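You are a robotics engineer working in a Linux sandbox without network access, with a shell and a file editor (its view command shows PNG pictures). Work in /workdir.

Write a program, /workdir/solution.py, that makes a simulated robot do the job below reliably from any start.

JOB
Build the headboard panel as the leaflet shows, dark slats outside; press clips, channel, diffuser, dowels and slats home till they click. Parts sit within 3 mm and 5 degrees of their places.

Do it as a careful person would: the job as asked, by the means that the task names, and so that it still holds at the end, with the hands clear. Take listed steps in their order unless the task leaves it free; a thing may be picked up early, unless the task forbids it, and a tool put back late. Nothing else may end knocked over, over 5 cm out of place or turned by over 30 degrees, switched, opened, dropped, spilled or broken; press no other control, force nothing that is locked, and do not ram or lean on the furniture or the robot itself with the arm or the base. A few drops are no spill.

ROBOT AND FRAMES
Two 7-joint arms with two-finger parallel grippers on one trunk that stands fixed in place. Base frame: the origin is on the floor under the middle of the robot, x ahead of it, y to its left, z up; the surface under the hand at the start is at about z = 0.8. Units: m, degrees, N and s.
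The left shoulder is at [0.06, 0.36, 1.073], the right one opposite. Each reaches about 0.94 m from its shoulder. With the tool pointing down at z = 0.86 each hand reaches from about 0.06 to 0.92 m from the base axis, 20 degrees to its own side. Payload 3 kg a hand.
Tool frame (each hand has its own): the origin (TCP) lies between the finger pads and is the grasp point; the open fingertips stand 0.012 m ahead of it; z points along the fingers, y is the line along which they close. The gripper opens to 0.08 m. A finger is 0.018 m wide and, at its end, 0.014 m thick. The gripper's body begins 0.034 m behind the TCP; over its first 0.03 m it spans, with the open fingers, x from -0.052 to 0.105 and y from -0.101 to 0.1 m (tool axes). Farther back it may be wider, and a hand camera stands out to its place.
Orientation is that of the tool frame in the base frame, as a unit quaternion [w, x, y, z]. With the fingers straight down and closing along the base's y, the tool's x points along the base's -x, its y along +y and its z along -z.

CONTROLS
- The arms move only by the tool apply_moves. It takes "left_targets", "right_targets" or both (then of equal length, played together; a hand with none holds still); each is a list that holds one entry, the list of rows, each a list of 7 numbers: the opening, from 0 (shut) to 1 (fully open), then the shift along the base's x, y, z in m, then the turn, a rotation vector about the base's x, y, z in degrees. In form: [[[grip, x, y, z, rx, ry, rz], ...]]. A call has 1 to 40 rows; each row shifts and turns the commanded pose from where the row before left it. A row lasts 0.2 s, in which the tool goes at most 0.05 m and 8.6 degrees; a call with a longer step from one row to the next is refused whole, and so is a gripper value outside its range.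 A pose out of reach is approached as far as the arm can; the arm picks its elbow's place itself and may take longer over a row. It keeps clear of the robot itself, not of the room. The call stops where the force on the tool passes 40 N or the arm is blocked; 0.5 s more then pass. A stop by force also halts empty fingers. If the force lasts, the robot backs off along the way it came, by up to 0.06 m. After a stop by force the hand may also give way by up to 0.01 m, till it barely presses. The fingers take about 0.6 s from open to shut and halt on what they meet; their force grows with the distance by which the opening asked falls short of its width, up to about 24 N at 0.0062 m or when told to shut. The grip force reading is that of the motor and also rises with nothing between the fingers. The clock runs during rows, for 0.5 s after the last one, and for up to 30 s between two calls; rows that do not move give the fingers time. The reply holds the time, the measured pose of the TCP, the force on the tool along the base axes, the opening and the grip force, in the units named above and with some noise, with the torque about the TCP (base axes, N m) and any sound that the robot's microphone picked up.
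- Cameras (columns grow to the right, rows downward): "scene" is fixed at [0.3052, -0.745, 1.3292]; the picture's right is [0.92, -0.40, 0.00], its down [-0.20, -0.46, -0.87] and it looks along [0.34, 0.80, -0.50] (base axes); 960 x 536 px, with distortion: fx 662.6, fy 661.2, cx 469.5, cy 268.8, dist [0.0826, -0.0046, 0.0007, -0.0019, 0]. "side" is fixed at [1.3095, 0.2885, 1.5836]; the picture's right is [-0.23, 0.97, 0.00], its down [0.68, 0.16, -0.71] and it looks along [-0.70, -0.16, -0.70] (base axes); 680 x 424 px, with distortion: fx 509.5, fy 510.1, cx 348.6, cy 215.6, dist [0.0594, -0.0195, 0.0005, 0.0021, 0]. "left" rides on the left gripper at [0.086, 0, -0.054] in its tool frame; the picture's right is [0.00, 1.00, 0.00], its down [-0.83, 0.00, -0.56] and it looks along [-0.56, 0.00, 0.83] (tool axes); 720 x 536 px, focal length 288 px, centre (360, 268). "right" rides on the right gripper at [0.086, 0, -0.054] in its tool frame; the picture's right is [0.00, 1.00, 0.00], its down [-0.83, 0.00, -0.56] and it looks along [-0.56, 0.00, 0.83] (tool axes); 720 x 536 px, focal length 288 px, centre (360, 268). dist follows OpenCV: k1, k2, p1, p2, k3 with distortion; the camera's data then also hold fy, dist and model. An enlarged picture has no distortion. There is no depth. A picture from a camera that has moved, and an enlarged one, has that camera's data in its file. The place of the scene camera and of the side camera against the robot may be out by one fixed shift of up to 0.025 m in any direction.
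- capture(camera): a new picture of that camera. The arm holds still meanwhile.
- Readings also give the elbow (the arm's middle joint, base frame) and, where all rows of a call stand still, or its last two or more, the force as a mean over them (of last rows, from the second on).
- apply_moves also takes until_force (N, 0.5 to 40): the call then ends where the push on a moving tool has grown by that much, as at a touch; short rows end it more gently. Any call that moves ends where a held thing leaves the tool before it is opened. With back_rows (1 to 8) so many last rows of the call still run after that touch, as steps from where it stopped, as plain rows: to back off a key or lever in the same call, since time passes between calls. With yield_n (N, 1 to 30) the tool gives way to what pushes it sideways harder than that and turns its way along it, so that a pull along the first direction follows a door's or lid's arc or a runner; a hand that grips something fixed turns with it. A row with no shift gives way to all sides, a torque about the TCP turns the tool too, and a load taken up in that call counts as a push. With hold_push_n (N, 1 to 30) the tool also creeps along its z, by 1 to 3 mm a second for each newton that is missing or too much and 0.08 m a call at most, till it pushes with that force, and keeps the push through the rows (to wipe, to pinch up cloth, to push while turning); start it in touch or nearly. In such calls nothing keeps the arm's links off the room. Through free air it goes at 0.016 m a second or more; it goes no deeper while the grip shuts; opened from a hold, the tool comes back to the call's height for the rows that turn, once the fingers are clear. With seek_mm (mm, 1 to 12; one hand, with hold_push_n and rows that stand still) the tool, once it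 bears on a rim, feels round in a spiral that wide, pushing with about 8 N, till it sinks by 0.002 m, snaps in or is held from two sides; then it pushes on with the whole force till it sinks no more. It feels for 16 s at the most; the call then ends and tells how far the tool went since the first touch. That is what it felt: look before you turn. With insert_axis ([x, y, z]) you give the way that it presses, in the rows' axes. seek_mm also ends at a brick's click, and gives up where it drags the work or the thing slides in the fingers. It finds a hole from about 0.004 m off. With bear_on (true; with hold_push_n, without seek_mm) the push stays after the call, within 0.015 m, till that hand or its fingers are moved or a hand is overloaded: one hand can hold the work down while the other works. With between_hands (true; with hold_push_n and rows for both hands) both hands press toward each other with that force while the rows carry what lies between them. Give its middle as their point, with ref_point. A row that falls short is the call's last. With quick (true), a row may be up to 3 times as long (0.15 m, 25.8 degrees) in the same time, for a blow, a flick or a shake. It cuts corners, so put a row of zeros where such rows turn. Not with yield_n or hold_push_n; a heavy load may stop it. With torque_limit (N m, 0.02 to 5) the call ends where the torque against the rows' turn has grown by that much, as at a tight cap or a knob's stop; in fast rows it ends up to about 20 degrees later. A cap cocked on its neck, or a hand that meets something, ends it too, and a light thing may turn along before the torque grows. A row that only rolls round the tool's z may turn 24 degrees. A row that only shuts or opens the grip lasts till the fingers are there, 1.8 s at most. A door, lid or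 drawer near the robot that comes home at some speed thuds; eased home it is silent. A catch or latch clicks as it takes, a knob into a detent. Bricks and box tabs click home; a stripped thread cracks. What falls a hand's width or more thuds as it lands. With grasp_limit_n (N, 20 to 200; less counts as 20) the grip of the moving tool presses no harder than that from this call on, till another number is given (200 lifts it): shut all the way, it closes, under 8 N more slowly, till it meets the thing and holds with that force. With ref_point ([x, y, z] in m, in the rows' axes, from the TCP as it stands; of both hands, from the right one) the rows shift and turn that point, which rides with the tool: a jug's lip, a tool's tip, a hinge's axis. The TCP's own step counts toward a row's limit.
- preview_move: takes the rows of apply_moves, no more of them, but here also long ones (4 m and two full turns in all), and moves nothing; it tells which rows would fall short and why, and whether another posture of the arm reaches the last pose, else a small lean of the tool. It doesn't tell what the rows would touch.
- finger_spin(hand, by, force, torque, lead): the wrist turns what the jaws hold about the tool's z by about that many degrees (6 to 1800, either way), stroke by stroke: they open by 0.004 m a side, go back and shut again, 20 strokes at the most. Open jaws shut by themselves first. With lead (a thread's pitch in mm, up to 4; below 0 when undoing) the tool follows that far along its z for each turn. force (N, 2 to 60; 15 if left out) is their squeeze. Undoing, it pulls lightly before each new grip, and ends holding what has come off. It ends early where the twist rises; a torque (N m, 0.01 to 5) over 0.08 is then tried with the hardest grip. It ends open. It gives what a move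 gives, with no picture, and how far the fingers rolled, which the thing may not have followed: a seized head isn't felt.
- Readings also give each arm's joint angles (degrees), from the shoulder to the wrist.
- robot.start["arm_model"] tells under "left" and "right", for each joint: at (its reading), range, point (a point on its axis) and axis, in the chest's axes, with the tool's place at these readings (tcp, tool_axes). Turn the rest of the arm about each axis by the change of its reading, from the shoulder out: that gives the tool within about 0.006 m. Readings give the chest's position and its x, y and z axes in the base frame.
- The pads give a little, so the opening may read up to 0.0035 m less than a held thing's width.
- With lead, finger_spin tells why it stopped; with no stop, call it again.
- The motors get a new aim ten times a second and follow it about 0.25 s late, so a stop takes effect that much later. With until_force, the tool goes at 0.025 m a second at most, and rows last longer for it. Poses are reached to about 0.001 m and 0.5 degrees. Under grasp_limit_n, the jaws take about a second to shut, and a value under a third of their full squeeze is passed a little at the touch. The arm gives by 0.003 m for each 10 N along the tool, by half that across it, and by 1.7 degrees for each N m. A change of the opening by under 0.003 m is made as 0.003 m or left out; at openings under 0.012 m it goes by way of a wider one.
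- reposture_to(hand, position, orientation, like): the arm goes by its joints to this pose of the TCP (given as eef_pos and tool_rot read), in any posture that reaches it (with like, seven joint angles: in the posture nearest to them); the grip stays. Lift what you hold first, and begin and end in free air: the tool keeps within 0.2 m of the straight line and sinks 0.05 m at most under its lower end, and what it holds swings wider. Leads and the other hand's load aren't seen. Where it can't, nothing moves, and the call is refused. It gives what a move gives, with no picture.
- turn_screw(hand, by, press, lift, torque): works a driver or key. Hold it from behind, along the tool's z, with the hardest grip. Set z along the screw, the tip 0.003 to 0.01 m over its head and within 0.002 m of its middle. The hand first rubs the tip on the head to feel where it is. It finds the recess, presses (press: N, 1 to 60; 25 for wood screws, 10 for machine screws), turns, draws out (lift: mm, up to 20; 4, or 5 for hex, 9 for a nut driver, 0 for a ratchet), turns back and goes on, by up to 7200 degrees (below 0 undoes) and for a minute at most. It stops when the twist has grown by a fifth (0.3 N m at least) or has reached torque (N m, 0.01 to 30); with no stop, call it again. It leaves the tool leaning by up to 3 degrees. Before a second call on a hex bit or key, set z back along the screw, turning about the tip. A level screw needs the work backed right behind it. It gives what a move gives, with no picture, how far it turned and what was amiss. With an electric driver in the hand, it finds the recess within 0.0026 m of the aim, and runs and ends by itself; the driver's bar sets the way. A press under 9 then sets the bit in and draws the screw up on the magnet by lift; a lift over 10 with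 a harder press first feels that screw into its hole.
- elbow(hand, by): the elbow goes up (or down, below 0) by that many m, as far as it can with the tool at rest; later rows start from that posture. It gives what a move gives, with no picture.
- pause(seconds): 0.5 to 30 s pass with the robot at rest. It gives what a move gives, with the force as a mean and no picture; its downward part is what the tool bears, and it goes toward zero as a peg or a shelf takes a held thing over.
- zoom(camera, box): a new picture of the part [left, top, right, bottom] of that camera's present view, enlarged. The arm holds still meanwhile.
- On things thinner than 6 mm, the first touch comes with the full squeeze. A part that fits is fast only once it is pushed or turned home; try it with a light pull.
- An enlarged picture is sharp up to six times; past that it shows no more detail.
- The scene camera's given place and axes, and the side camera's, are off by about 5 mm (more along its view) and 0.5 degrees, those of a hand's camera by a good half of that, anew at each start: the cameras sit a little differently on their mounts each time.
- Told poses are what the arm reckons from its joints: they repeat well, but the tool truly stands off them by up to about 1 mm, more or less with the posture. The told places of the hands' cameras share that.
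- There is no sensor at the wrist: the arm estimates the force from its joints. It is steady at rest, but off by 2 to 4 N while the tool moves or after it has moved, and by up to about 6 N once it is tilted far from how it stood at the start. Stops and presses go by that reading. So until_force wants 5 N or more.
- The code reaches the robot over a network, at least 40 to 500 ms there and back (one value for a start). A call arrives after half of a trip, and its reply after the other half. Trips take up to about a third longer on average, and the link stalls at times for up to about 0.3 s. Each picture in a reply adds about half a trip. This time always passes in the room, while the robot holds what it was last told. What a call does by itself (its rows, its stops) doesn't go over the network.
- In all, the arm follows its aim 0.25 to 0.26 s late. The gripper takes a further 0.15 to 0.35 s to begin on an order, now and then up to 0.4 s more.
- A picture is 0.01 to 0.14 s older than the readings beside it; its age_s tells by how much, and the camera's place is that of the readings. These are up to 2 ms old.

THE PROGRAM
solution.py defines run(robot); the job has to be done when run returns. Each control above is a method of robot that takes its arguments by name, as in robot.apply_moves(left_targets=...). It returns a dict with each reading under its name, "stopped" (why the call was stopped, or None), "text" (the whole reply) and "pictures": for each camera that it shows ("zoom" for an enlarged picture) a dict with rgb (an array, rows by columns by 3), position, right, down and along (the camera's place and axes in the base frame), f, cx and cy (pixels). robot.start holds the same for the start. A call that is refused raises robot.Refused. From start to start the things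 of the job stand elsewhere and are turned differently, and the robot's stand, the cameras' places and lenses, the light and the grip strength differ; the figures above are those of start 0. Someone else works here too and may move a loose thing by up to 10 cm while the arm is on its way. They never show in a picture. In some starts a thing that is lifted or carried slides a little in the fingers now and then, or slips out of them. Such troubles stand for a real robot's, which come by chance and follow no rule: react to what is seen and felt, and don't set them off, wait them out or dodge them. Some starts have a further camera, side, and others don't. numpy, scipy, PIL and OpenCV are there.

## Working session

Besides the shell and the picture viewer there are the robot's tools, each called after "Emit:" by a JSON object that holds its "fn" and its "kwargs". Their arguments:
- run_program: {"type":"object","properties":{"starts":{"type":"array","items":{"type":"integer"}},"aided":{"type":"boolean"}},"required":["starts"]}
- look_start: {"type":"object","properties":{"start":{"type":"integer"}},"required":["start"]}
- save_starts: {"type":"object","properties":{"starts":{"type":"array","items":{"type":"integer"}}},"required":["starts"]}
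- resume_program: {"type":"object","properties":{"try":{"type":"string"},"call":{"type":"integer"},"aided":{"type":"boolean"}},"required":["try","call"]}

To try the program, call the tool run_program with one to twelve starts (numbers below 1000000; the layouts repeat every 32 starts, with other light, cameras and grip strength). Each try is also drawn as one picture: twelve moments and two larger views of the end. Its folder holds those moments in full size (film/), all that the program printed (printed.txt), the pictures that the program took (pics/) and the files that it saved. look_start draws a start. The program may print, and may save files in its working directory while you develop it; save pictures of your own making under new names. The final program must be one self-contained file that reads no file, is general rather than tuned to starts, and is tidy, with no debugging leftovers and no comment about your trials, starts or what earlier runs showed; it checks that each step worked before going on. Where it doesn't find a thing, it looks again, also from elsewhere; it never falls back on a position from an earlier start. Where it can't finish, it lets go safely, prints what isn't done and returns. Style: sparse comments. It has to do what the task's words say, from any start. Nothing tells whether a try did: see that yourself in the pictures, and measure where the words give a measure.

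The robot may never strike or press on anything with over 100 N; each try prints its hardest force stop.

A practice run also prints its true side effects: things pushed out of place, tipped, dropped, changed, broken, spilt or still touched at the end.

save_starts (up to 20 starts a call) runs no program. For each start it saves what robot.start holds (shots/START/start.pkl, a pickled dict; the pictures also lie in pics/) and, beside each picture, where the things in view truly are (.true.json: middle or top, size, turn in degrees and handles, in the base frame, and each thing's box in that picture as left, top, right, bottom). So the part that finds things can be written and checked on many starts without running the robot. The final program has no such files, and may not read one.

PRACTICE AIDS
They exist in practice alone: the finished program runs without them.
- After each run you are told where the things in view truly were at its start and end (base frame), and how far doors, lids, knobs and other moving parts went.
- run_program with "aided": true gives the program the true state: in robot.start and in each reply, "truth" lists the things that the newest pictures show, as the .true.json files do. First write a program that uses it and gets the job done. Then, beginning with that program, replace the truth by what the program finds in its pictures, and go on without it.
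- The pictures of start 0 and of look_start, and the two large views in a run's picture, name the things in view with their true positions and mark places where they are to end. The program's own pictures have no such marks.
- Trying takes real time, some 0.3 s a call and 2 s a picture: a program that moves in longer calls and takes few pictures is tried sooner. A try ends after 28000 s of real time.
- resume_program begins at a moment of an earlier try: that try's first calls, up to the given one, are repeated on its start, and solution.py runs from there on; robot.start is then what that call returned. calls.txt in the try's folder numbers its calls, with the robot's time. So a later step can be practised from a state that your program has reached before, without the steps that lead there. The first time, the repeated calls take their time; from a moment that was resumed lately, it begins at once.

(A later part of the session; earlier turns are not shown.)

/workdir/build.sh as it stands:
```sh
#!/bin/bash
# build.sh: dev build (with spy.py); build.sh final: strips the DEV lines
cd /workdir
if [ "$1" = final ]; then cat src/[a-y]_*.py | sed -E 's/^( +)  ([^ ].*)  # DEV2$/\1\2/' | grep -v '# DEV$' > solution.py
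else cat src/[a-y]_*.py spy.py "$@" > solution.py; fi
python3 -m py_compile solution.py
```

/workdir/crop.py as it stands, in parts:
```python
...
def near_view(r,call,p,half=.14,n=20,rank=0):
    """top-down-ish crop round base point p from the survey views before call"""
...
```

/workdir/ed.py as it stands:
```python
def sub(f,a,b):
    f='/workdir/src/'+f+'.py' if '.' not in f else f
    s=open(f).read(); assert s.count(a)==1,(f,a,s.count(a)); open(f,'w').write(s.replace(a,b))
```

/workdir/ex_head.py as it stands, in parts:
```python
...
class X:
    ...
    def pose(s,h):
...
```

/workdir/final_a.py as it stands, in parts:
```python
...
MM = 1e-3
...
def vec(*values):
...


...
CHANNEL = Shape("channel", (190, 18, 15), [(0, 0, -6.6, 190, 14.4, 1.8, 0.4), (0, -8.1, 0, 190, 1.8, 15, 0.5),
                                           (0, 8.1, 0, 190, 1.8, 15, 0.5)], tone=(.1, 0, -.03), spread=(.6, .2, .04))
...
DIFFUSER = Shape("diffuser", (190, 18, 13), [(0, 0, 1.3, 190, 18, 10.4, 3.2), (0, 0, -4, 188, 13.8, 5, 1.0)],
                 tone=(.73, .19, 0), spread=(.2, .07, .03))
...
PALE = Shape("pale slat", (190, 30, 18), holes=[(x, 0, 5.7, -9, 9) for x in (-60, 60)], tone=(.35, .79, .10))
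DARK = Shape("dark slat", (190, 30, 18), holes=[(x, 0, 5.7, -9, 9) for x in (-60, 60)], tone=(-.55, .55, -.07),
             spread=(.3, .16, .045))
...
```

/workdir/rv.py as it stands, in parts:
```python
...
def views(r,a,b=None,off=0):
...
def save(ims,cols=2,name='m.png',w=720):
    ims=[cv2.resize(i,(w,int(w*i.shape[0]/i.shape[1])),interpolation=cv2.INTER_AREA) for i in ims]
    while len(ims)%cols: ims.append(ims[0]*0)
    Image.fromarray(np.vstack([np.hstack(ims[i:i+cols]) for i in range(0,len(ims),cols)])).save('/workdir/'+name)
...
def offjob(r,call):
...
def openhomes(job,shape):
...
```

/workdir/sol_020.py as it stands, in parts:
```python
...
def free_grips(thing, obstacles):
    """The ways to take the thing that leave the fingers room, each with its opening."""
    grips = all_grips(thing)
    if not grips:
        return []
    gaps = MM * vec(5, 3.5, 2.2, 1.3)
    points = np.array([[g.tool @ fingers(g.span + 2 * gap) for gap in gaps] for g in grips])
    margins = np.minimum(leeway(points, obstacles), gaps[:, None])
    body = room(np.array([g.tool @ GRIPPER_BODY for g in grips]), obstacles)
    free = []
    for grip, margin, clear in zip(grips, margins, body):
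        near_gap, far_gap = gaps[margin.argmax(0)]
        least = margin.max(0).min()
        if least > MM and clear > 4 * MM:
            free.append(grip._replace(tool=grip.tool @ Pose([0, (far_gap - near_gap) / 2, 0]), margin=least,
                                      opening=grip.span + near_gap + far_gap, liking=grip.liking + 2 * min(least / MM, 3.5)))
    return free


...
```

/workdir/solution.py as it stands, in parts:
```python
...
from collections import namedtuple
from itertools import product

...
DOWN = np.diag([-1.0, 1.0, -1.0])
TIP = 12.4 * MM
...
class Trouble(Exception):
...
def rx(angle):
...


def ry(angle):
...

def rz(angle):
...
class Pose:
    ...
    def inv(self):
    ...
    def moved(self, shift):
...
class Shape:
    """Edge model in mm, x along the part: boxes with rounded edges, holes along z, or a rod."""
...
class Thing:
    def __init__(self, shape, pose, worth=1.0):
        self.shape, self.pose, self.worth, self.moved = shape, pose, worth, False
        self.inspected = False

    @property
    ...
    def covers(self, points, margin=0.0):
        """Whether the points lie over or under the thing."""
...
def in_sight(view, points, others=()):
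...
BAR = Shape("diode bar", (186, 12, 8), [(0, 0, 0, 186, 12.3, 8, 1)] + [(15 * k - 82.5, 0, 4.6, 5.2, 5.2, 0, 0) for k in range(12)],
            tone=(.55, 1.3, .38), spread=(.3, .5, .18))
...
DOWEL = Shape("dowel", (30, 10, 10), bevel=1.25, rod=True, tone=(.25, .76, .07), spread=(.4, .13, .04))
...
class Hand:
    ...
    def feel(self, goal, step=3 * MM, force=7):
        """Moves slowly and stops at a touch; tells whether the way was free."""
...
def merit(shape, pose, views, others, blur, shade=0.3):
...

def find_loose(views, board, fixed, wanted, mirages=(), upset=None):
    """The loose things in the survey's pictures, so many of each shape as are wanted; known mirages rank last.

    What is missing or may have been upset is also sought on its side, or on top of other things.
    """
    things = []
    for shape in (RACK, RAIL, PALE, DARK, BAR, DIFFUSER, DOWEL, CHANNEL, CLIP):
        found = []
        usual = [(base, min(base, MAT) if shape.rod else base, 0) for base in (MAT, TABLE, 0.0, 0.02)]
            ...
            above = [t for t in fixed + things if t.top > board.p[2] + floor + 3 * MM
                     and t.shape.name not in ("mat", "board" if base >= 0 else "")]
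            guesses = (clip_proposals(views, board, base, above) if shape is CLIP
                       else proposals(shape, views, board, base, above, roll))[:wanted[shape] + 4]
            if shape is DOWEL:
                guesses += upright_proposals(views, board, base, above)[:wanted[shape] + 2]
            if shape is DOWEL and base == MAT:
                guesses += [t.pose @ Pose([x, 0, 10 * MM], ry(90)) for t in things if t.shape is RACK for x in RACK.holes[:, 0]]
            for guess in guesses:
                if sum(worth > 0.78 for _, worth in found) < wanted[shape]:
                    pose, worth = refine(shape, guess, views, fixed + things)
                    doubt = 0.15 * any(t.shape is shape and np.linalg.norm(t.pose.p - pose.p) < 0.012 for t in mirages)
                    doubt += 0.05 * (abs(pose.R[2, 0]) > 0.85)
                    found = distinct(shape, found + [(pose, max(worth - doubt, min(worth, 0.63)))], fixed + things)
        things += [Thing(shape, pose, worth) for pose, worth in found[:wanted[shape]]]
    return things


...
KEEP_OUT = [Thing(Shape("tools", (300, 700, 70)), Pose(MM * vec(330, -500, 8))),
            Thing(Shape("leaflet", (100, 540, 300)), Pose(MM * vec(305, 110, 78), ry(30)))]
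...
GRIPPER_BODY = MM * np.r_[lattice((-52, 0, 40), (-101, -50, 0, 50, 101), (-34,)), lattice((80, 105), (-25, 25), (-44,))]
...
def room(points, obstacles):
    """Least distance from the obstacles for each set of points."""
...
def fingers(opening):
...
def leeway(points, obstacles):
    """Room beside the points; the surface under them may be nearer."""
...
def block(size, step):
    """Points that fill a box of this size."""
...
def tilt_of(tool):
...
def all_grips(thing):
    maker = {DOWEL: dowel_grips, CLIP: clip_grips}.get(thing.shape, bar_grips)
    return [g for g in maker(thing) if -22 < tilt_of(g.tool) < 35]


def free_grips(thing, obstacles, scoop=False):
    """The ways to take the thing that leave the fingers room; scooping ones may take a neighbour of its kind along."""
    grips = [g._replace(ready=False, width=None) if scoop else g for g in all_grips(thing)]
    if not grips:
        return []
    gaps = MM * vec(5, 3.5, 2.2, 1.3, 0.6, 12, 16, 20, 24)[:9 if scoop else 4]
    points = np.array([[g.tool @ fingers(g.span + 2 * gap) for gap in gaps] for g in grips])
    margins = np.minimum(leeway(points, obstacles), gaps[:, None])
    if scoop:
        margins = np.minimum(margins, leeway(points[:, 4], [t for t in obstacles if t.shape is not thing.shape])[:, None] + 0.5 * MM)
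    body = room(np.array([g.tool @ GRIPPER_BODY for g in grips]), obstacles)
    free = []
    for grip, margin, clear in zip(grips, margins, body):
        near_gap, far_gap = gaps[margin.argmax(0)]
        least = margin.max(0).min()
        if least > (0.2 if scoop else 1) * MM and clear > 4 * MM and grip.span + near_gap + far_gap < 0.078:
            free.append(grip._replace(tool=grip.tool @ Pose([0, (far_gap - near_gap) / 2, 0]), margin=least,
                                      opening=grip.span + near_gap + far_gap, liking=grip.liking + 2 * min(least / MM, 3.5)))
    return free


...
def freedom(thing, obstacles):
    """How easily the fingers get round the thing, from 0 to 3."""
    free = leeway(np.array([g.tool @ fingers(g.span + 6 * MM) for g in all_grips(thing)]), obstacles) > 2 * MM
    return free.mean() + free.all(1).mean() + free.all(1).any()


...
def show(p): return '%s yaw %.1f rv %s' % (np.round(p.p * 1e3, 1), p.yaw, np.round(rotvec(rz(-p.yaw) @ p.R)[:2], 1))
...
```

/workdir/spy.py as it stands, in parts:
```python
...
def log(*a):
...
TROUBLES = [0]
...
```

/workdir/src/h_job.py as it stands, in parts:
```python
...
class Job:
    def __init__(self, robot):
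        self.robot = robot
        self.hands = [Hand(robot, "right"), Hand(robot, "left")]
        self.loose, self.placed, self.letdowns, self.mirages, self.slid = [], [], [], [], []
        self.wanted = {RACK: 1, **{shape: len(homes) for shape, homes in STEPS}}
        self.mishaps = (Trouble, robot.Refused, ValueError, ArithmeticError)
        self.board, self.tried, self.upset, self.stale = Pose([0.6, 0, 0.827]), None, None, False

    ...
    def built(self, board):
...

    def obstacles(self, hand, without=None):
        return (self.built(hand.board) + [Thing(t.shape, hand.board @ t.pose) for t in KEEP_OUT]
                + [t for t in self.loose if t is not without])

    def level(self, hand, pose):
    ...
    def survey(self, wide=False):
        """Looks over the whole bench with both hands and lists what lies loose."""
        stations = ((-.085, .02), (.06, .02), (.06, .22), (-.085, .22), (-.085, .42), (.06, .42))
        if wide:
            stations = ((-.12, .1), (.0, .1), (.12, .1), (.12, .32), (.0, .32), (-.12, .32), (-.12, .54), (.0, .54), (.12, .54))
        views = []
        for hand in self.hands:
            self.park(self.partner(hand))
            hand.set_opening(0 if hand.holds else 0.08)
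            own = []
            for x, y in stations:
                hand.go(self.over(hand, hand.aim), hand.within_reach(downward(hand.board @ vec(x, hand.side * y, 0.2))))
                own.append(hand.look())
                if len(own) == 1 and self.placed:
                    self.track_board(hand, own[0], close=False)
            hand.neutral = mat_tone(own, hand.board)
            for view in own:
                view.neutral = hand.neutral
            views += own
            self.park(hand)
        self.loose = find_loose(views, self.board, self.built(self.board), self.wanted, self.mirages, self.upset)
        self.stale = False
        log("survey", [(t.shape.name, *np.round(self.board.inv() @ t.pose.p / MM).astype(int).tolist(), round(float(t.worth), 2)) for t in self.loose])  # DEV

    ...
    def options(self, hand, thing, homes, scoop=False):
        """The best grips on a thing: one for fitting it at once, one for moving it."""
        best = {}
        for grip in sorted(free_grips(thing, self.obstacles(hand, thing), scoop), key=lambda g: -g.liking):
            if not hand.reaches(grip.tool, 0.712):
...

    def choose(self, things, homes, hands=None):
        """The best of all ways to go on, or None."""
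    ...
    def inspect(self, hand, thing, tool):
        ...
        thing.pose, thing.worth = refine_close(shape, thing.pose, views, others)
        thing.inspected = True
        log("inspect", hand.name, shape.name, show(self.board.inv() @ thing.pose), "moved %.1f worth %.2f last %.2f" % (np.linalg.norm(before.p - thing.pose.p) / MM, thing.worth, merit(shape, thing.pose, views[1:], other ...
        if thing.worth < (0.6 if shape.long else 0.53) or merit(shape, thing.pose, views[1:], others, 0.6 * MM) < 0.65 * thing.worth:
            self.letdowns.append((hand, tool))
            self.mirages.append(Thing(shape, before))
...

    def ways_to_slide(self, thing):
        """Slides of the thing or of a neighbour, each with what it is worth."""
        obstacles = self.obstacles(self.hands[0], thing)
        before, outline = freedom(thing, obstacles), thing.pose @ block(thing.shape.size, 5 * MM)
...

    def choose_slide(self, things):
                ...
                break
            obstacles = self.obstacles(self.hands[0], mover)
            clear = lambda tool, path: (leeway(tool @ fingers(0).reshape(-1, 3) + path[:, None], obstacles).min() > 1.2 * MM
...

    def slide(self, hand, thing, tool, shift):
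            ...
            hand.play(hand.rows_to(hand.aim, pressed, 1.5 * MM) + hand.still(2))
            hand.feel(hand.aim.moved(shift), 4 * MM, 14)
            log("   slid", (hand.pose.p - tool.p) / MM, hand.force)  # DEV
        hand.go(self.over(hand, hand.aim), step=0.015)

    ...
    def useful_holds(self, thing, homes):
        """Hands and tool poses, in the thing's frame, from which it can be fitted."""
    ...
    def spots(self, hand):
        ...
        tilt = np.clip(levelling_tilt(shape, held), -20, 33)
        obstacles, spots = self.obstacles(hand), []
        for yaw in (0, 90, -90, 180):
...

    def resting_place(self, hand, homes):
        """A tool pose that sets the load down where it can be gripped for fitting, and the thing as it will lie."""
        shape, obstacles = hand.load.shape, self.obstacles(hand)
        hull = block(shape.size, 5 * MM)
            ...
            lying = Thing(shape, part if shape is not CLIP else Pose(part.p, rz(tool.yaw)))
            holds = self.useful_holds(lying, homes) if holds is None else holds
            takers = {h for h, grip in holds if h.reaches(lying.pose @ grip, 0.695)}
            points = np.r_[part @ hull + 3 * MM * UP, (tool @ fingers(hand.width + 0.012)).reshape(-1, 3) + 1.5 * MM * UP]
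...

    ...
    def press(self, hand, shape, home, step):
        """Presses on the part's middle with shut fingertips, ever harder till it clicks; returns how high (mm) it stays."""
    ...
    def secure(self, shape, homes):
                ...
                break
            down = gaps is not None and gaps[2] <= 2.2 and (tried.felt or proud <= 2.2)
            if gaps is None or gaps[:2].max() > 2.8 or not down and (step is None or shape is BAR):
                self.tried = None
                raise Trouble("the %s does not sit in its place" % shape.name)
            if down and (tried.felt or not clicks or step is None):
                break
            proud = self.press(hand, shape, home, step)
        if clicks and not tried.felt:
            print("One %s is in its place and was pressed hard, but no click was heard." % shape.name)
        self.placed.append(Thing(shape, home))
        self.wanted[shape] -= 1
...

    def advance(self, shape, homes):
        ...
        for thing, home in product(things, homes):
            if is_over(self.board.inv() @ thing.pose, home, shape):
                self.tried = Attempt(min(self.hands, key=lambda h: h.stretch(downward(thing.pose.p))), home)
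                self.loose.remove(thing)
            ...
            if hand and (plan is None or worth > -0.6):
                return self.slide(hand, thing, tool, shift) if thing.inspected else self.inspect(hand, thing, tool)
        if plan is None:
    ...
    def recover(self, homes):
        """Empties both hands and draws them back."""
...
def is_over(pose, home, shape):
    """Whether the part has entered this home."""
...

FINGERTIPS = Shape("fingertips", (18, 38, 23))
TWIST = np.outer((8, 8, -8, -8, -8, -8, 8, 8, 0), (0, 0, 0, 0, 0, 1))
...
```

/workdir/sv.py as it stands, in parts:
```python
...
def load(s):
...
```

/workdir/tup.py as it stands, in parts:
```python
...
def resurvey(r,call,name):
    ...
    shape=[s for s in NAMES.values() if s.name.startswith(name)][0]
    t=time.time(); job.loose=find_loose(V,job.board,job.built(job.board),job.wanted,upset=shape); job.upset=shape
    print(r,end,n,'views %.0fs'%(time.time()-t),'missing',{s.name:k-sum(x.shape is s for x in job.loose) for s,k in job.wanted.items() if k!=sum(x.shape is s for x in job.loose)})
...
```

```bash
cd /workdir; awk '/advance dowel 1/{f=1} /advance pale/{f=0} f' runs/031_start207/log.txt | sed "s/('rack'[^)]*), //; s/('[a-z]* slat'[^)]*), //g" | cut -c1-200
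```

```text
 692 --- advance dowel 1 cpu 89
 697 inspect right dowel [-103.9  140.4  -13.7] yaw -1.2 rv [ 0. -0.] moved 1.5 worth 0.86 last 0.55
 697 TROUBLE the dowel is not where it was 
 705 board right  [-0.1  0.4 -0.3] yaw 0.05 q 0.77
 719 board left  [ 0.4  0.4 -0. ] yaw 0.00 q 0.64
 730 survey [('dowel', -129, -106, 1, 0.68)]
 730 --- advance dowel 1 cpu 124
 734 inspect right dowel [-127.8 -111.6   -9.7] yaw 80.8 rv [-2.8 20. ] moved 12.2 worth 0.66 last 0.74
 734 --- advance dowel 1 cpu 137
 734 slide right dowel [-127.8 -111.6   -9.7] yaw 80.8 rv [-2.8 20. ] by [-46.5  37.9   0. ] at [-14.7   2.1  18.5]
 739    slid [-47.2  37.1  -2.3] [ 0.   0.1 -0.7]
 743 board right  [-0.2  0.2 -0.3] yaw 0.08 q 0.77
 757 board left  [0.2 0.3 0.2] yaw 0.01 q 0.63
 768 survey [('dowel', -128, -107, 0, 0.69)]
 768 --- advance dowel 1 cpu 180
 772 inspect right dowel [-127.7 -111.7  -10.3] yaw 82.1 rv [-2.8 17.3] moved 11.3 worth 0.67 last 0.76
 772 --- advance dowel 1 cpu 191
 772 slide right dowel [-127.7 -111.7  -10.3] yaw 82.1 rv [-2.8 17.3] by [-36.9 -47.3   0. ] at [-6.5  5.  21. ]
 778    slid [-38.6 -49.4  -2.9] [-0.2  0.4 -0.1]
 783 board right  [-0.1  0.1 -0.4] yaw 0.06 q 0.73
 797 board left  [0.1 0.3 0. ] yaw -0.00 q 0.71
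 808 survey [('dowel', -128, -108, -3, 0.69)]
 808 --- advance dowel 1 cpu 237
 812 inspect right dowel [-127.  -111.5  -10.4] yaw 82.1 rv [-1.  16.8] moved 8.6 worth 0.68 last 0.78
 812 --- advance dowel 1 cpu 250
 812 slide right dowel [-127.  -111.5  -10.4] yaw 82.1 rv [-1.  16.8] by [-47.3  36.9   0. ] at [-13.4   5.7  18.6]
 818    slid [-48.2  37.2  -2.2] [ 0.4  0.5 -0.2]
 822 board right  [-0.1 -0.2 -0.5] yaw 0.08 q 0.75
 836 board left  [0.  0.4 0.2] yaw 0.02 q 0.70
 848 survey [('dowel', -128, -108, -4, 0.69)]
 848 --- advance dowel 1 cpu 297
 852 inspect right dowel [-127.6 -111.5  -10.6] yaw 82.6 rv [-1.1 16.2] moved 7.6 worth 0.68 last 0.78
 852 --- advance dowel 1 cpu 311
 852 slide right dowel [-127.6 -111.5  -10.6] yaw 82.6 rv [-1.1 16.2] by [-36.5 -47.6   0. ] at [-13.2   2.6  18.5]
 861    slid [-38.6 -46.6  -2.2] [-0.2  2.8 -1.7]
 866 board right  [-0.2  0.2 -0.4] yaw 0.09 q 0.76
 880 board left  [0.2 0.2 0.1] yaw 0.02 q 0.68
 891 survey [('dowel', -128, -107, 0, 0.69)]
 891 --- advance dowel 1 cpu 360
 895 inspect right dowel [-126.9 -111.7  -10.5] yaw 82.4 rv [-1.2 16.3] moved 11.5 worth 0.69 last 0.75
 895 --- advance dowel 1 cpu 375
 895 slide right dowel [-126.9 -111.7  -10.5] yaw 82.4 rv [-1.2 16.3] by [-47.5  36.6   0. ] at [-13.2   2.6  18.5]
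 899    slid [-48.2  36.4  -2. ] [ 0.  -0.6 -1.1]
 903 board right  [-0.5  0.  -0.5] yaw 0.08 q 0.73
 918 board left  [ 0.3  0.2 -0. ] yaw 0.01 q 0.70
 930 survey [('dowel', -129, -106, 3, 0.66)]
 930 --- advance dowel 1 cpu 423
 934 inspect right dowel [-131.4 -109.2   -4.1] yaw 86.8 rv [-0.9 11.5] moved 8.2 worth 0.66 last 0.73
 934 --- advance dowel 1 cpu 436
 938 inspect right dowel [-118.7 -131.2   -4.1] yaw -86.2 rv [-66.5  70.9] moved 25.3 worth 0.55 last 0.00
 938 TROUBLE the dowel is not where it was 
 947 board right  [-0.4  0.2 -0.4] yaw 0.06 q 0.77
 961 board left  [ 0.2  0.1 -0.1] yaw -0.00 q 0.69
 972 survey [('dowel', -118, 146, 1, 0.65)]
 972 --- advance dowel 1 cpu 470
 976 inspect left dowel [-108.6  143.2   -6.2] yaw -176.4 rv [2.5 3.4] moved 12.4 worth 0.70 last 0.71
 976 --- advance dowel 1 cpu 475
 980 inspect left dowel [-103.6  141.8  -13.2] yaw 178.5 rv [0. 0.] moved 8.8 worth 0.89 last 0.81
 980 --- advance dowel 1 cpu 481
 980 slide left dowel [-103.6  141.8  -13.2] yaw 178.5 rv [0. 0.] by [-60.    1.6   0. ] at [-0.   6.  17.4]
 986    slid [-59.7   0.9   1.7] [ 1.4 -1.4 13.9]
 991 board right  [-0.4  0.1 -0.5] yaw 0.10 q 0.74
1006 board left  [-0.1  0.   0.1] yaw 0.00 q 0.68
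1018 survey [('dowel', -144, 142, -13, 0.83)]
1018 --- advance dowel 1 cpu 493
1022 inspect left dowel [-144.3  141.2  -13.2] yaw -2.9 rv [-0. -0.] moved 0.8 worth 0.90 last 0.86
1022 plan left dowel direct score 12.0 margin 4.0 opening 20.0 [-156.3  141.8   -4.3] yaw -2.9 rv [ 0. -0.]
1025 picked left dowel width 8.9 of 10.0 off [ 0.   0.3 -1.3]
1031 held left dowel [-12.   -0.    7.6] -> [-11.4   0.    7.3] turn [-0.  -0.6 -0.2] worth 0.78
1035 offer [ 0.3  0.4 -0.1] q 0.95
1046 held right dowel [ 0.4 -0.  15.8] -> [ 0.6  0.  15.8] turn [-0.2 -0.1  0. ] worth 0.94
1046 board right  [ 0.1 -0.2  0.1] yaw 0.05 q 0.63
1049    hover [-0.1 -0.2 15.1] F [-0.9 -0.1 -0.7] w 8.9 snaps 11 
1050    touch [-0.  -0.3 10.9] F [-0.2  0.   0.2] w 8.9 snaps 11 stopped in row 6 (right hand): the force on the tool changed
1051    dither [-0.1  0.5  5. ] F [-1.5 -0.5  4.1] w 8.9 snaps 11 
1052    push 13 [0.3 0.5 4.5] F [-0.8 -0.8 12.8] w 8.9 snaps 11 
1053    push 18 [0.3 0.1 2.1] F [ 0.2  0.5 18.1] w 8.9 snaps 11 
1059 board right  [-0.2  0.3  0.3] yaw 0.07 q 0.68
1059 placed dowel gaps [-0.5 -0.5  5.3 -1.  -0.3  5.3] worth 0.73 felt False
1062    top [-0.3  0.1  3.4] [-1.3 -2.2  5. ] 11 
1063    top [-0.1  0.5  3.4] [-0.6 -2.6 12. ] 11 
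1064    top [-0.1  1.   3.2] [-0.8 -2.1 17.2] 11 
1065    top [-1.1  0.9 -0.8] [-1.1 -0.7 19.4] 12 
1068 board right  [ 0.  -0.1 -0.2] yaw 0.07 q 0.67
1068 placed dowel gaps [ 0.   0.2 -0.7 -0.2  0.1 -0.7] worth 0.72 felt True
```

```bash
cd /workdir && python3 - <<'E'
from rv import *
from crop import near_view
r='031_start207'
V=views(r,693,697)+views(r,731,734)
job=offjob(r,730)
ims=[v.rgb for v in V]
ims+=[near_view(r,730,job.board@(MM*vec(-104,141,-13)),.05,12,k) for k in (0,1)]
save(ims,3,w=520)
E
```

```text
Traceback (most recent call last):
  File "<stdin>", line 8, in <module>
  File "/workdir/rv.py", line 25, in save
    Image.fromarray(np.vstack([np.hstack(ims[i:i+cols]) for i in range(0,len(ims),cols)])).save('/workdir/'+name)
                               ~~~~~~~~~^^^^^^^^^^^^^^^
    return _nx.concatenate(arrs, 1, dtype=dtype, casting=casting)
           ~~~~~~~~~~~~~~~^^^^^^^^^^^^^^^^^^^^^^^^^^^^^^^^^^^^^^^
ValueError: all the input array dimensions except for the concatenation axis must match exactly, but along dimension 0, the array at index 0 has size 387 and the array at index 1 has size 390
```

View /workdir/m.png

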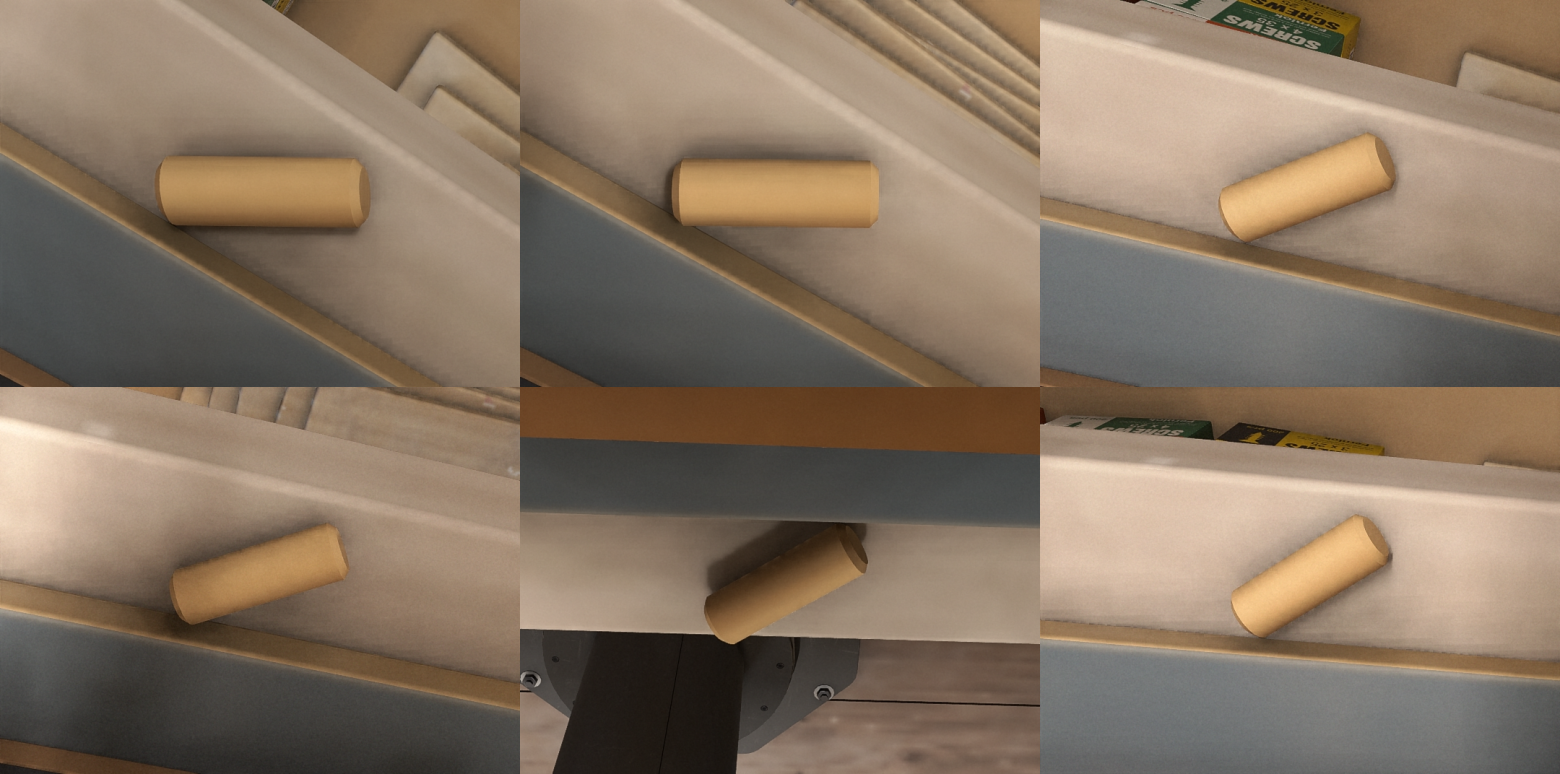

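```bash
cd /workdir && sed -i 's/(w,int(w\*i.shape\[0\]\/i.shape\[1\]))/(w,int(w*ims[0].shape[0]\/ims[0].shape[1]))/' rv.py && python3 - <<'E'
from rv import *
from crop import near_view
r='031_start207'
V=views(r,693,697)+views(r,731,734)
job=offjob(r,730)
ims=[v.rgb for v in V]
ims+=[near_view(r,730,job.board@(MM*vec(-104,141,-13)),.05,12,k) for k in (0,1)]
save(ims,3,w=480)
E
```

```text
(no output)
```

View /workdir/m.png

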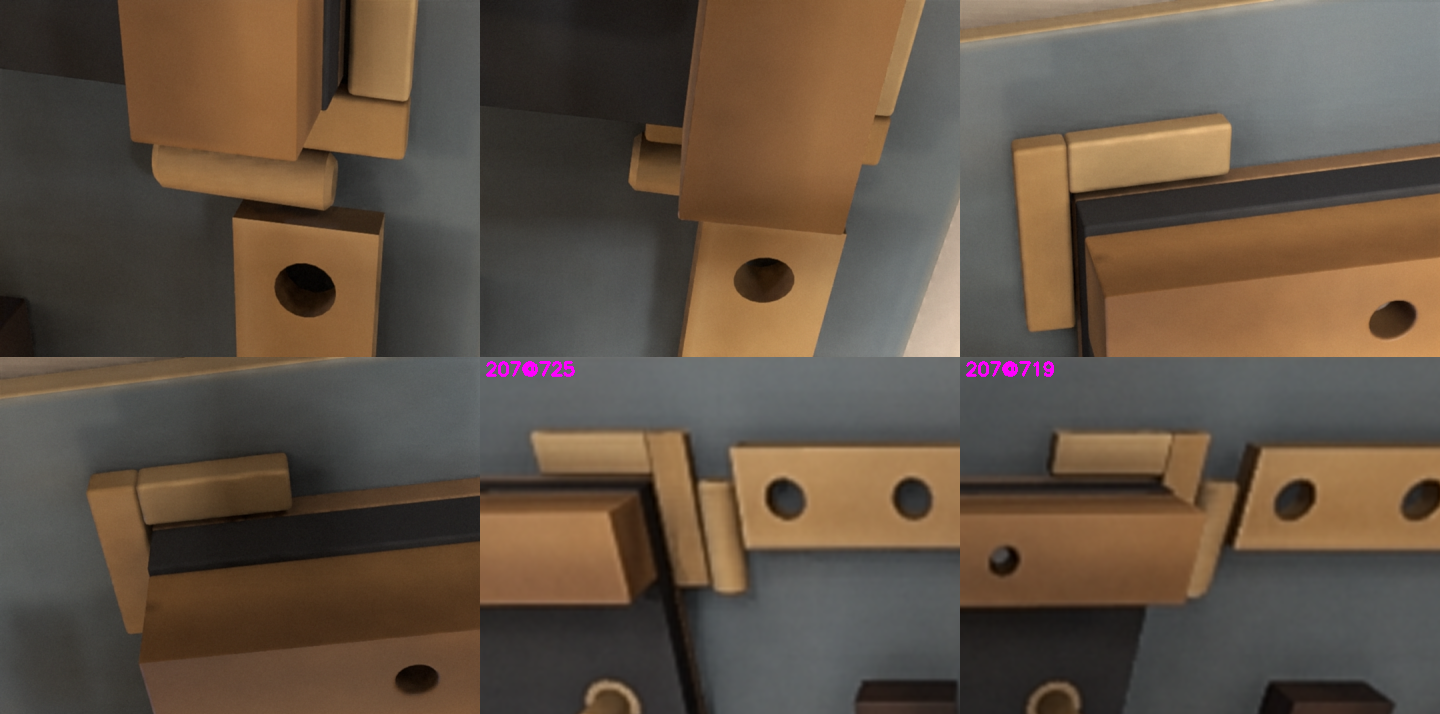

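```bash
cd /workdir && cp -r src src_031 && cp solution.py sol_031.py && python3 - <<'E'
from ed import sub
# A: leaned grips
sub('g_plan','''def free_grips(thing, obstacles, scoop=False):
    """The ways to take the thing that leave the fingers room; scooping ones may take a neighbour of its kind along."""
    grips = [g._replace(ready=False, width=None) if scoop else g for g in all_grips(thing)]
''','''def with_headroom(grips, obstacles):
    """The grips that leave the gripper's body room, leaned about the fingertips where need be."""
    kept = []
    for angle in (0, 8, -8, 15, -15):
        if grips:
            pivot = vec(-9 * MM * np.sign(angle), 0, TIP)
            lean = Pose(pivot, ry(angle)) @ Pose(-pivot)
            clear = room(np.array([g.tool @ lean @ GRIPPER_BODY for g in grips]), obstacles) > 4 * MM
            kept += [g._replace(tool=g.tool @ lean, liking=g.liking - abs(angle) / 5, ready=g.ready and not angle)
                     for g in compress(grips, clear)]
            grips = list(compress(grips, ~clear))
    return [g for g in kept if -22 < tilt_of(g.tool) < 35]


def free_grips(thing, obstacles, scoop=False):
    """The ways to take the thing that leave the fingers room; scooping ones may take a neighbour of its kind along."""
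    grips = [g._replace(ready=False, width=None) if scoop else g for g in with_headroom(all_grips(thing), obstacles)]
''')
sub('g_plan','''    body = room(np.array([g.tool @ GRIPPER_BODY for g in grips]), obstacles)
    free = []
    for grip, margin, clear in zip(grips, margins, body):
''','''    free = []
    for grip, margin in zip(grips, margins):
''')
sub('g_plan','''* MM and clear > 4 * MM and grip.span''','''* MM and grip.span''')
sub('g_plan','''    return [g for g in maker(thing) if -22 < tilt_of(g.tool) < 35]''','''    return [g for g in maker(thing) if -22 < tilt_of(g.tool) < 35]''')
sub('a_core','from itertools import product','from itertools import compress, product')
sub('g_plan','''    free = leeway(np.array([g.tool @ fingers(g.span + 6 * MM) for g in all_grips(thing)]), obstacles) > 2 * MM
''','''    grips = all_grips(thing)
    free = leeway(np.array([g.tool @ fingers(g.span + 6 * MM) for g in grips]), obstacles) > 2 * MM
''') if 0 else None
# B: observer
sub('b_fit','''        self.shape, self.pose, self.worth, self.moved = shape, pose, worth, False
        self.inspected = False
''','''        self.shape, self.pose, self.worth = shape, pose, worth
        self.moved, self.observer = False, None
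''')
sub('h_job','''    def obstacles(self, hand, without=None):
        return (self.built(hand.board) + [Thing(t.shape, hand.board @ t.pose) for t in KEEP_OUT]
                + [t for t in self.loose if t is not without])
''','''    def obstacles(self, board):
        return self.built(board) + [Thing(t.shape, board @ t.pose) for t in KEEP_OUT] + self.loose

    def around(self, thing):
        """All else on the bench, as the hand that last saw the thing reckons it."""
        return [t for t in self.obstacles((thing.observer or self).board) if t is not thing]
''')
sub('h_job','free_grips(thing, self.obstacles(hand, thing), scoop)','free_grips(thing, self.around(thing), scoop)')
sub('h_job','obstacles = self.obstacles(self.hands[0], thing)','obstacles = self.around(thing)')
sub('h_job','obstacles = self.obstacles(self.hands[0], mover)','obstacles = self.around(mover)')
sub('h_job','obstacles, spots = self.obstacles(hand), []','obstacles, spots = self.obstacles(hand.board), []')
sub('h_job','shape, obstacles = hand.load.shape, self.obstacles(hand)','shape, obstacles = hand.load.shape, self.obstacles(hand.board)')
sub('h_job','''            holds = self.useful_holds(lying, homes) if holds is None else holds
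''','''            lying.observer = hand
            holds = self.useful_holds(lying, homes) if holds is None else holds
''')
sub('h_job','if thing.inspected else','if thing.observer is hand else')
# inspect
sub('h_job','''        thing.inspected = True
''','''        thing.observer = hand
        if thing.moved and shape.long and shape is not BAR and before.R[2, 2] < 0.7 and before.R[:, 2] @ thing.pose.R[:, 2] < -0.7:
            thing.pose = thing.pose @ OVERTURN
''')
sub('h_job','''        if thing.worth < (0.6 if shape.long else 0.53) or merit(shape, thing.pose, views[1:], others, 0.6 * MM) < 0.65 * thing.worth:
''','''        in_view = in_sight(views[1], thing.pose @ block(0.6 * shape.size, 5 * MM), others).mean() > 0.5
        gone = in_view and merit(shape, thing.pose, views[1:], others, 0.6 * MM) < 0.65 * thing.worth
        if gone or thing.worth < (0.6 if shape.long else 0.53) or is_jig(shape, thing.pose, others) and thing.worth < 0.75:
''')
sub('h_job','''            hand.feel(hand.aim.moved(shift), 4 * MM, 14)
''','''            if hand.pose.p[2] < pressed.p[2] + 0.7 * MM:
                self.mirages.append(thing)
            else:
                hand.feel(hand.aim.moved(shift), 4 * MM, 14)
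''')
# D: survey memory, jig
sub('e_find','''def find_loose(views, board, fixed, wanted, mirages=(), upset=None):''','''def is_jig(shape, pose, others):
    """Whether a block of the jig, which has a dowel's size and colour, may have been taken for one."""
    return shape.rod and any(t.shape.name == "jig" and t.covers(pose.p, 2 * MM) for t in others)


def find_loose(views, board, fixed, wanted, earlier=(), mirages=(), upset=None):''')
sub('e_find','''            for guess in guesses:
''','''            for guess in [t.pose for t in earlier if t.shape is shape and not k] + guesses:
''')
sub('e_find','''                    doubt += 0.05 * (abs(pose.R[2, 0]) > 0.85)
''','''                    doubt += 0.05 * (abs(pose.R[2, 0]) > 0.85) + 0.15 * is_jig(shape, pose, fixed)
''')
sub('e_find','max(worth - doubt, min(worth, 0.63))','max(worth - doubt, min(worth, 0.64 - doubt / 20))')
sub('h_job','self.wanted, self.mirages, self.upset)','self.wanted, self.loose, self.mirages, self.upset)')
# C: misfits
sub('h_job','''        self.loose, self.placed, self.letdowns, self.mirages, self.slid = [], [], [], [], []
''','''        self.loose, self.placed, self.letdowns, self.mirages, self.slid, self.misfits = [], [], [], [], [], []
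''')
sub('h_job','''            down = gaps is not None and gaps[2] <= 2.2 and (tried.felt or proud <= 2.2)
            if gaps is None or gaps[:2].max() > 2.8 or not down and (step is None or shape is BAR):
                self.tried = None
                raise Trouble("the %s does not sit in its place" % shape.name)
            if down and (tried.felt or not clicks or step is None):
                break
            proud = self.press(hand, shape, home, step)
        if clicks and not tried.felt:
            print("One %s is in its place and was pressed hard, but no click was heard." % shape.name)
''','''            astray = gaps is None or gaps[:2].max() > 2.8
            down = not astray and gaps[2] <= 2.2 and (tried.felt or proud <= 2.2)
            if down and (tried.felt or not clicks):
                break
            if down and step is None and not shape.long:
                print("One %s is in its place and was pressed hard, but no click was heard." % shape.name)
            elif astray or step is None or shape is BAR:
                self.tried = None
                self.misfits += [home] * (shape.long and clicks and not tried.felt) * (1 if astray else 2)
                raise Trouble("the %s does not %s" % (shape.name, "click" if down else "sit in its place"))
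            else:
                proud = self.press(hand, shape, home, step)
''')
sub('h_job','''            if is_over(self.board.inv() @ thing.pose, home, shape):
                self.tried''','''            if not is_over(self.board.inv() @ thing.pose, home, shape):
                continue
            if self.misfits.count(home) > 1:
                # Top and bottom look alike, but the part clicks only the right way up.
                thing.pose, thing.moved, self.misfits = thing.pose @ OVERTURN, True, []
            else:
                self.tried''')
sub('h_job','''FINGERTIPS = Shape(''','''OVERTURN = Pose([0, 0, 0], rx(180))
FINGERTIPS = Shape(''')
E
sed -i 's/job.wanted,upset=shape/job.wanted,upset=shape/' tup.py; grep -n 'obstacles(\|inspected' src/h_job.py *.py | grep -v '^sol\|^final\|^ex' | cut -c1-150; ./build.sh && python3 - <<'E'
from rv import *
import time
r='031_start196'
job=offjob(r,755); t=[t for t in job.loose if t.shape is DOWEL][0]; homes=openhomes(job,DOWEL)
p=job.choose([t],homes); print(p[0],p[1].name,p[4],show(job.board.inv()@p[3].tool@Pose([0,0,0],DOWN)),p[3][1:])
t0=time.time()
for y in (0,-80,-125):
  row=''
  for yaw in range(0,180,15):
    ext=15*abs(np.cos(np.radians(yaw)))+5*abs(np.sin(np.radians(yaw)))
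    t.pose=job.board@Pose(MM*vec(-150-ext,y,-22),rz(yaw))
    p=job.choose([t],homes)
    row+=' %d:%s'%(yaw,'--' if p is None else '%.1f%s/%d'%(p[3].margin/MM,'D' if p[4] else 'L' if p[3].span>.029 else 'x',round(tilt_of(p[3].tool))))
  print('table',y,row)
for x in (-135,-143):
  row=''
  for yaw in range(0,180,15):
    ext=15*abs(np.cos(np.radians(yaw)))+5*abs(np.sin(np.radians(yaw)))
    t.pose=job.board@Pose(MM*vec(min(x,-120-ext),0,-13),rz(yaw))
    p=job.choose([t],homes)
    row+=' %d:%s'%(yaw,'--' if p is None else '%.1f%s/%d'%(p[3].margin/MM,'D' if p[4] else 'L' if p[3].span>.029 else 'x',round(tilt_of(p[3].tool))))
  print('mat',x,row)
print(time.time()-t0)
E
```

```text
src/h_job.py:27:    def obstacles(self, board):
src/h_job.py:32:        return [t for t in self.obstacles((thing.observer or self).board) if t is not thing]
src/h_job.py:263:        obstacles, spots = self.obstacles(hand.board), []
src/h_job.py:285:        shape, obstacles = hand.load.shape, self.obstacles(hand.board)
0.8573592548132786 right False [-168.9  -15.4  -12. ] yaw 5.3 rv [ 0. -8.] (None, 0.031, np.float64(0.8843750000000004), False, np.float64(0.040999999999999995), np.float64(0.004000104320878257))
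table 0  0:4.0D/0 15:4.0D/0 30:4.0x/-8 45:3.5x/-8 60:4.0L/0 75:2.5L/-8 90:1.7L/-8 105:2.5L/-8 120:4.0L/0 135:3.5x/-8 150:4.0x/-8 165:4.0D/0
table -80  0:4.0D/0 15:4.0D/0 30:4.0x/-8 45:3.5x/-8 60:4.0L/0 75:2.5L/-8 90:1.7L/-8 105:2.5L/-8 120:4.0L/0 135:3.6x/-15 150:4.0x/-8 165:4.0D/0
table -125  0:4.0D/0 15:4.0D/0 30:4.0D/0 45:3.5D/0 60:4.0L/0 75:2.5L/-8 90:1.7L/-8 105:2.3L/0 120:4.0L/0 135:3.5x/-8 150:4.0x/-8 165:4.0D/0
mat -135  0:4.0D/0 15:4.0D/0 30:4.0x/-8 45:4.0x/-8 60:3.5L/-8 75:3.3L/-8 90:4.0L/-8 105:3.3L/-8 120:3.5L/-8 135:4.0x/-8 150:4.0x/-8 165:4.0D/0
mat -143  0:4.0D/0 15:4.0D/0 30:3.6D/0 45:2.6D/0 60:4.0L/0 75:4.0L/0 90:4.0L/0 105:4.0L/0 120:4.0L/0 135:2.6D/0 150:3.6D/0 165:4.0D/0
37.30215096473694
```

```bash
cd /workdir
cat drops.py | tail -25; cat > flips.py <<'E'


_inspect, _complete, DONE = Job.inspect, Job.complete, set()
def inspect(job, hand, thing, tool):
    _inspect(job, hand, thing, tool)
    h = int(round(job.robot.start['right_eef_pos'][0] * 1e4 + job.robot.start['left_eef_pos'][1] * 1e4))
    shape = thing.shape
    want = shape is (CHANNEL, DIFFUSER)[h % 2] or shape is (PALE, DARK)[h // 2 % 2] and job.wanted[shape] == 1
    if want and shape not in DONE:
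        DONE.add(shape); log('DROP flip', shape.name)
        thing.pose, thing.moved = thing.pose @ OVERTURN, True
Job.inspect = inspect
def complete(job, shape, homes):
    TROUBLES[0] = 8
    try: _complete(job, shape, homes)
    except job.mishaps as e:
        log('FAILED', shape.name, e); job.tried = None; job.recover([]); job.stale = True
        if shape is CHANNEL: SKIP.update((BAR, DIFFUSER))
SKIP = set()
Job.complete = lambda job, shape, homes: None if shape in SKIP else complete(job, shape, homes)
E
./build.sh flips.py
```

```text
def play(hand, rows, **options):
    if RNG[0] is None: RNG[0] = np.random.default_rng(int(abs(hand.robot.start['left_eef_pos'][0]) * 1e5) + int(time.time()) % 1000)
    rows = [list(r) for r in rows]
    if hand.load and hand.holds and not options and all(r[0] == 0 for r in rows):
        sh = hand.load.shape; moving = [k for k, r in enumerate(rows) if np.linalg.norm(r[1:4]) > 1e-4]
        path = sum(np.linalg.norm(r[1:4]) for r in rows)
        rate, most = {DOWEL: (0.7, 3), CLIP: (1.5, 1)}.get(sh, (3.0, 2 if sh.name in ('rail', 'pale slat', 'dark slat') else 1))
        if moving and DROPPED.get(sh.name, 0) < most and RNG[0].random() < 1 - np.exp(-rate * path):
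            k = int(RNG[0].choice(moving)); DROPPED[sh.name] = DROPPED.get(sh.name, 0) + 1
            for r in rows[k:]: r[0] = min((hand.width + 0.008) / 0.08, 1)
            log('DROP', sh.name, 'row', k, 'of', len(moving))
            _play(hand, rows); hand.set_opening(0)
            return True
    return _play(hand, rows, **options)
Hand.play = play
_complete = Job.complete
FAILED = []
def complete(job, shape, homes):
    needs = {CHANNEL: CLIP, BAR: CHANNEL, DIFFUSER: BAR, PALE: DOWEL, DARK: DOWEL}.get(shape)
    if needs in FAILED: FAILED.append(shape); return
    TROUBLES[0] = 4
    try: _complete(job, shape, homes)
    except (Trouble, job.robot.Refused) as t:
        print('FAILED', shape.name, t); log('FAILED', shape.name); FAILED.append(shape); job.tried = None; job.recover([])
Job.complete = complete
```

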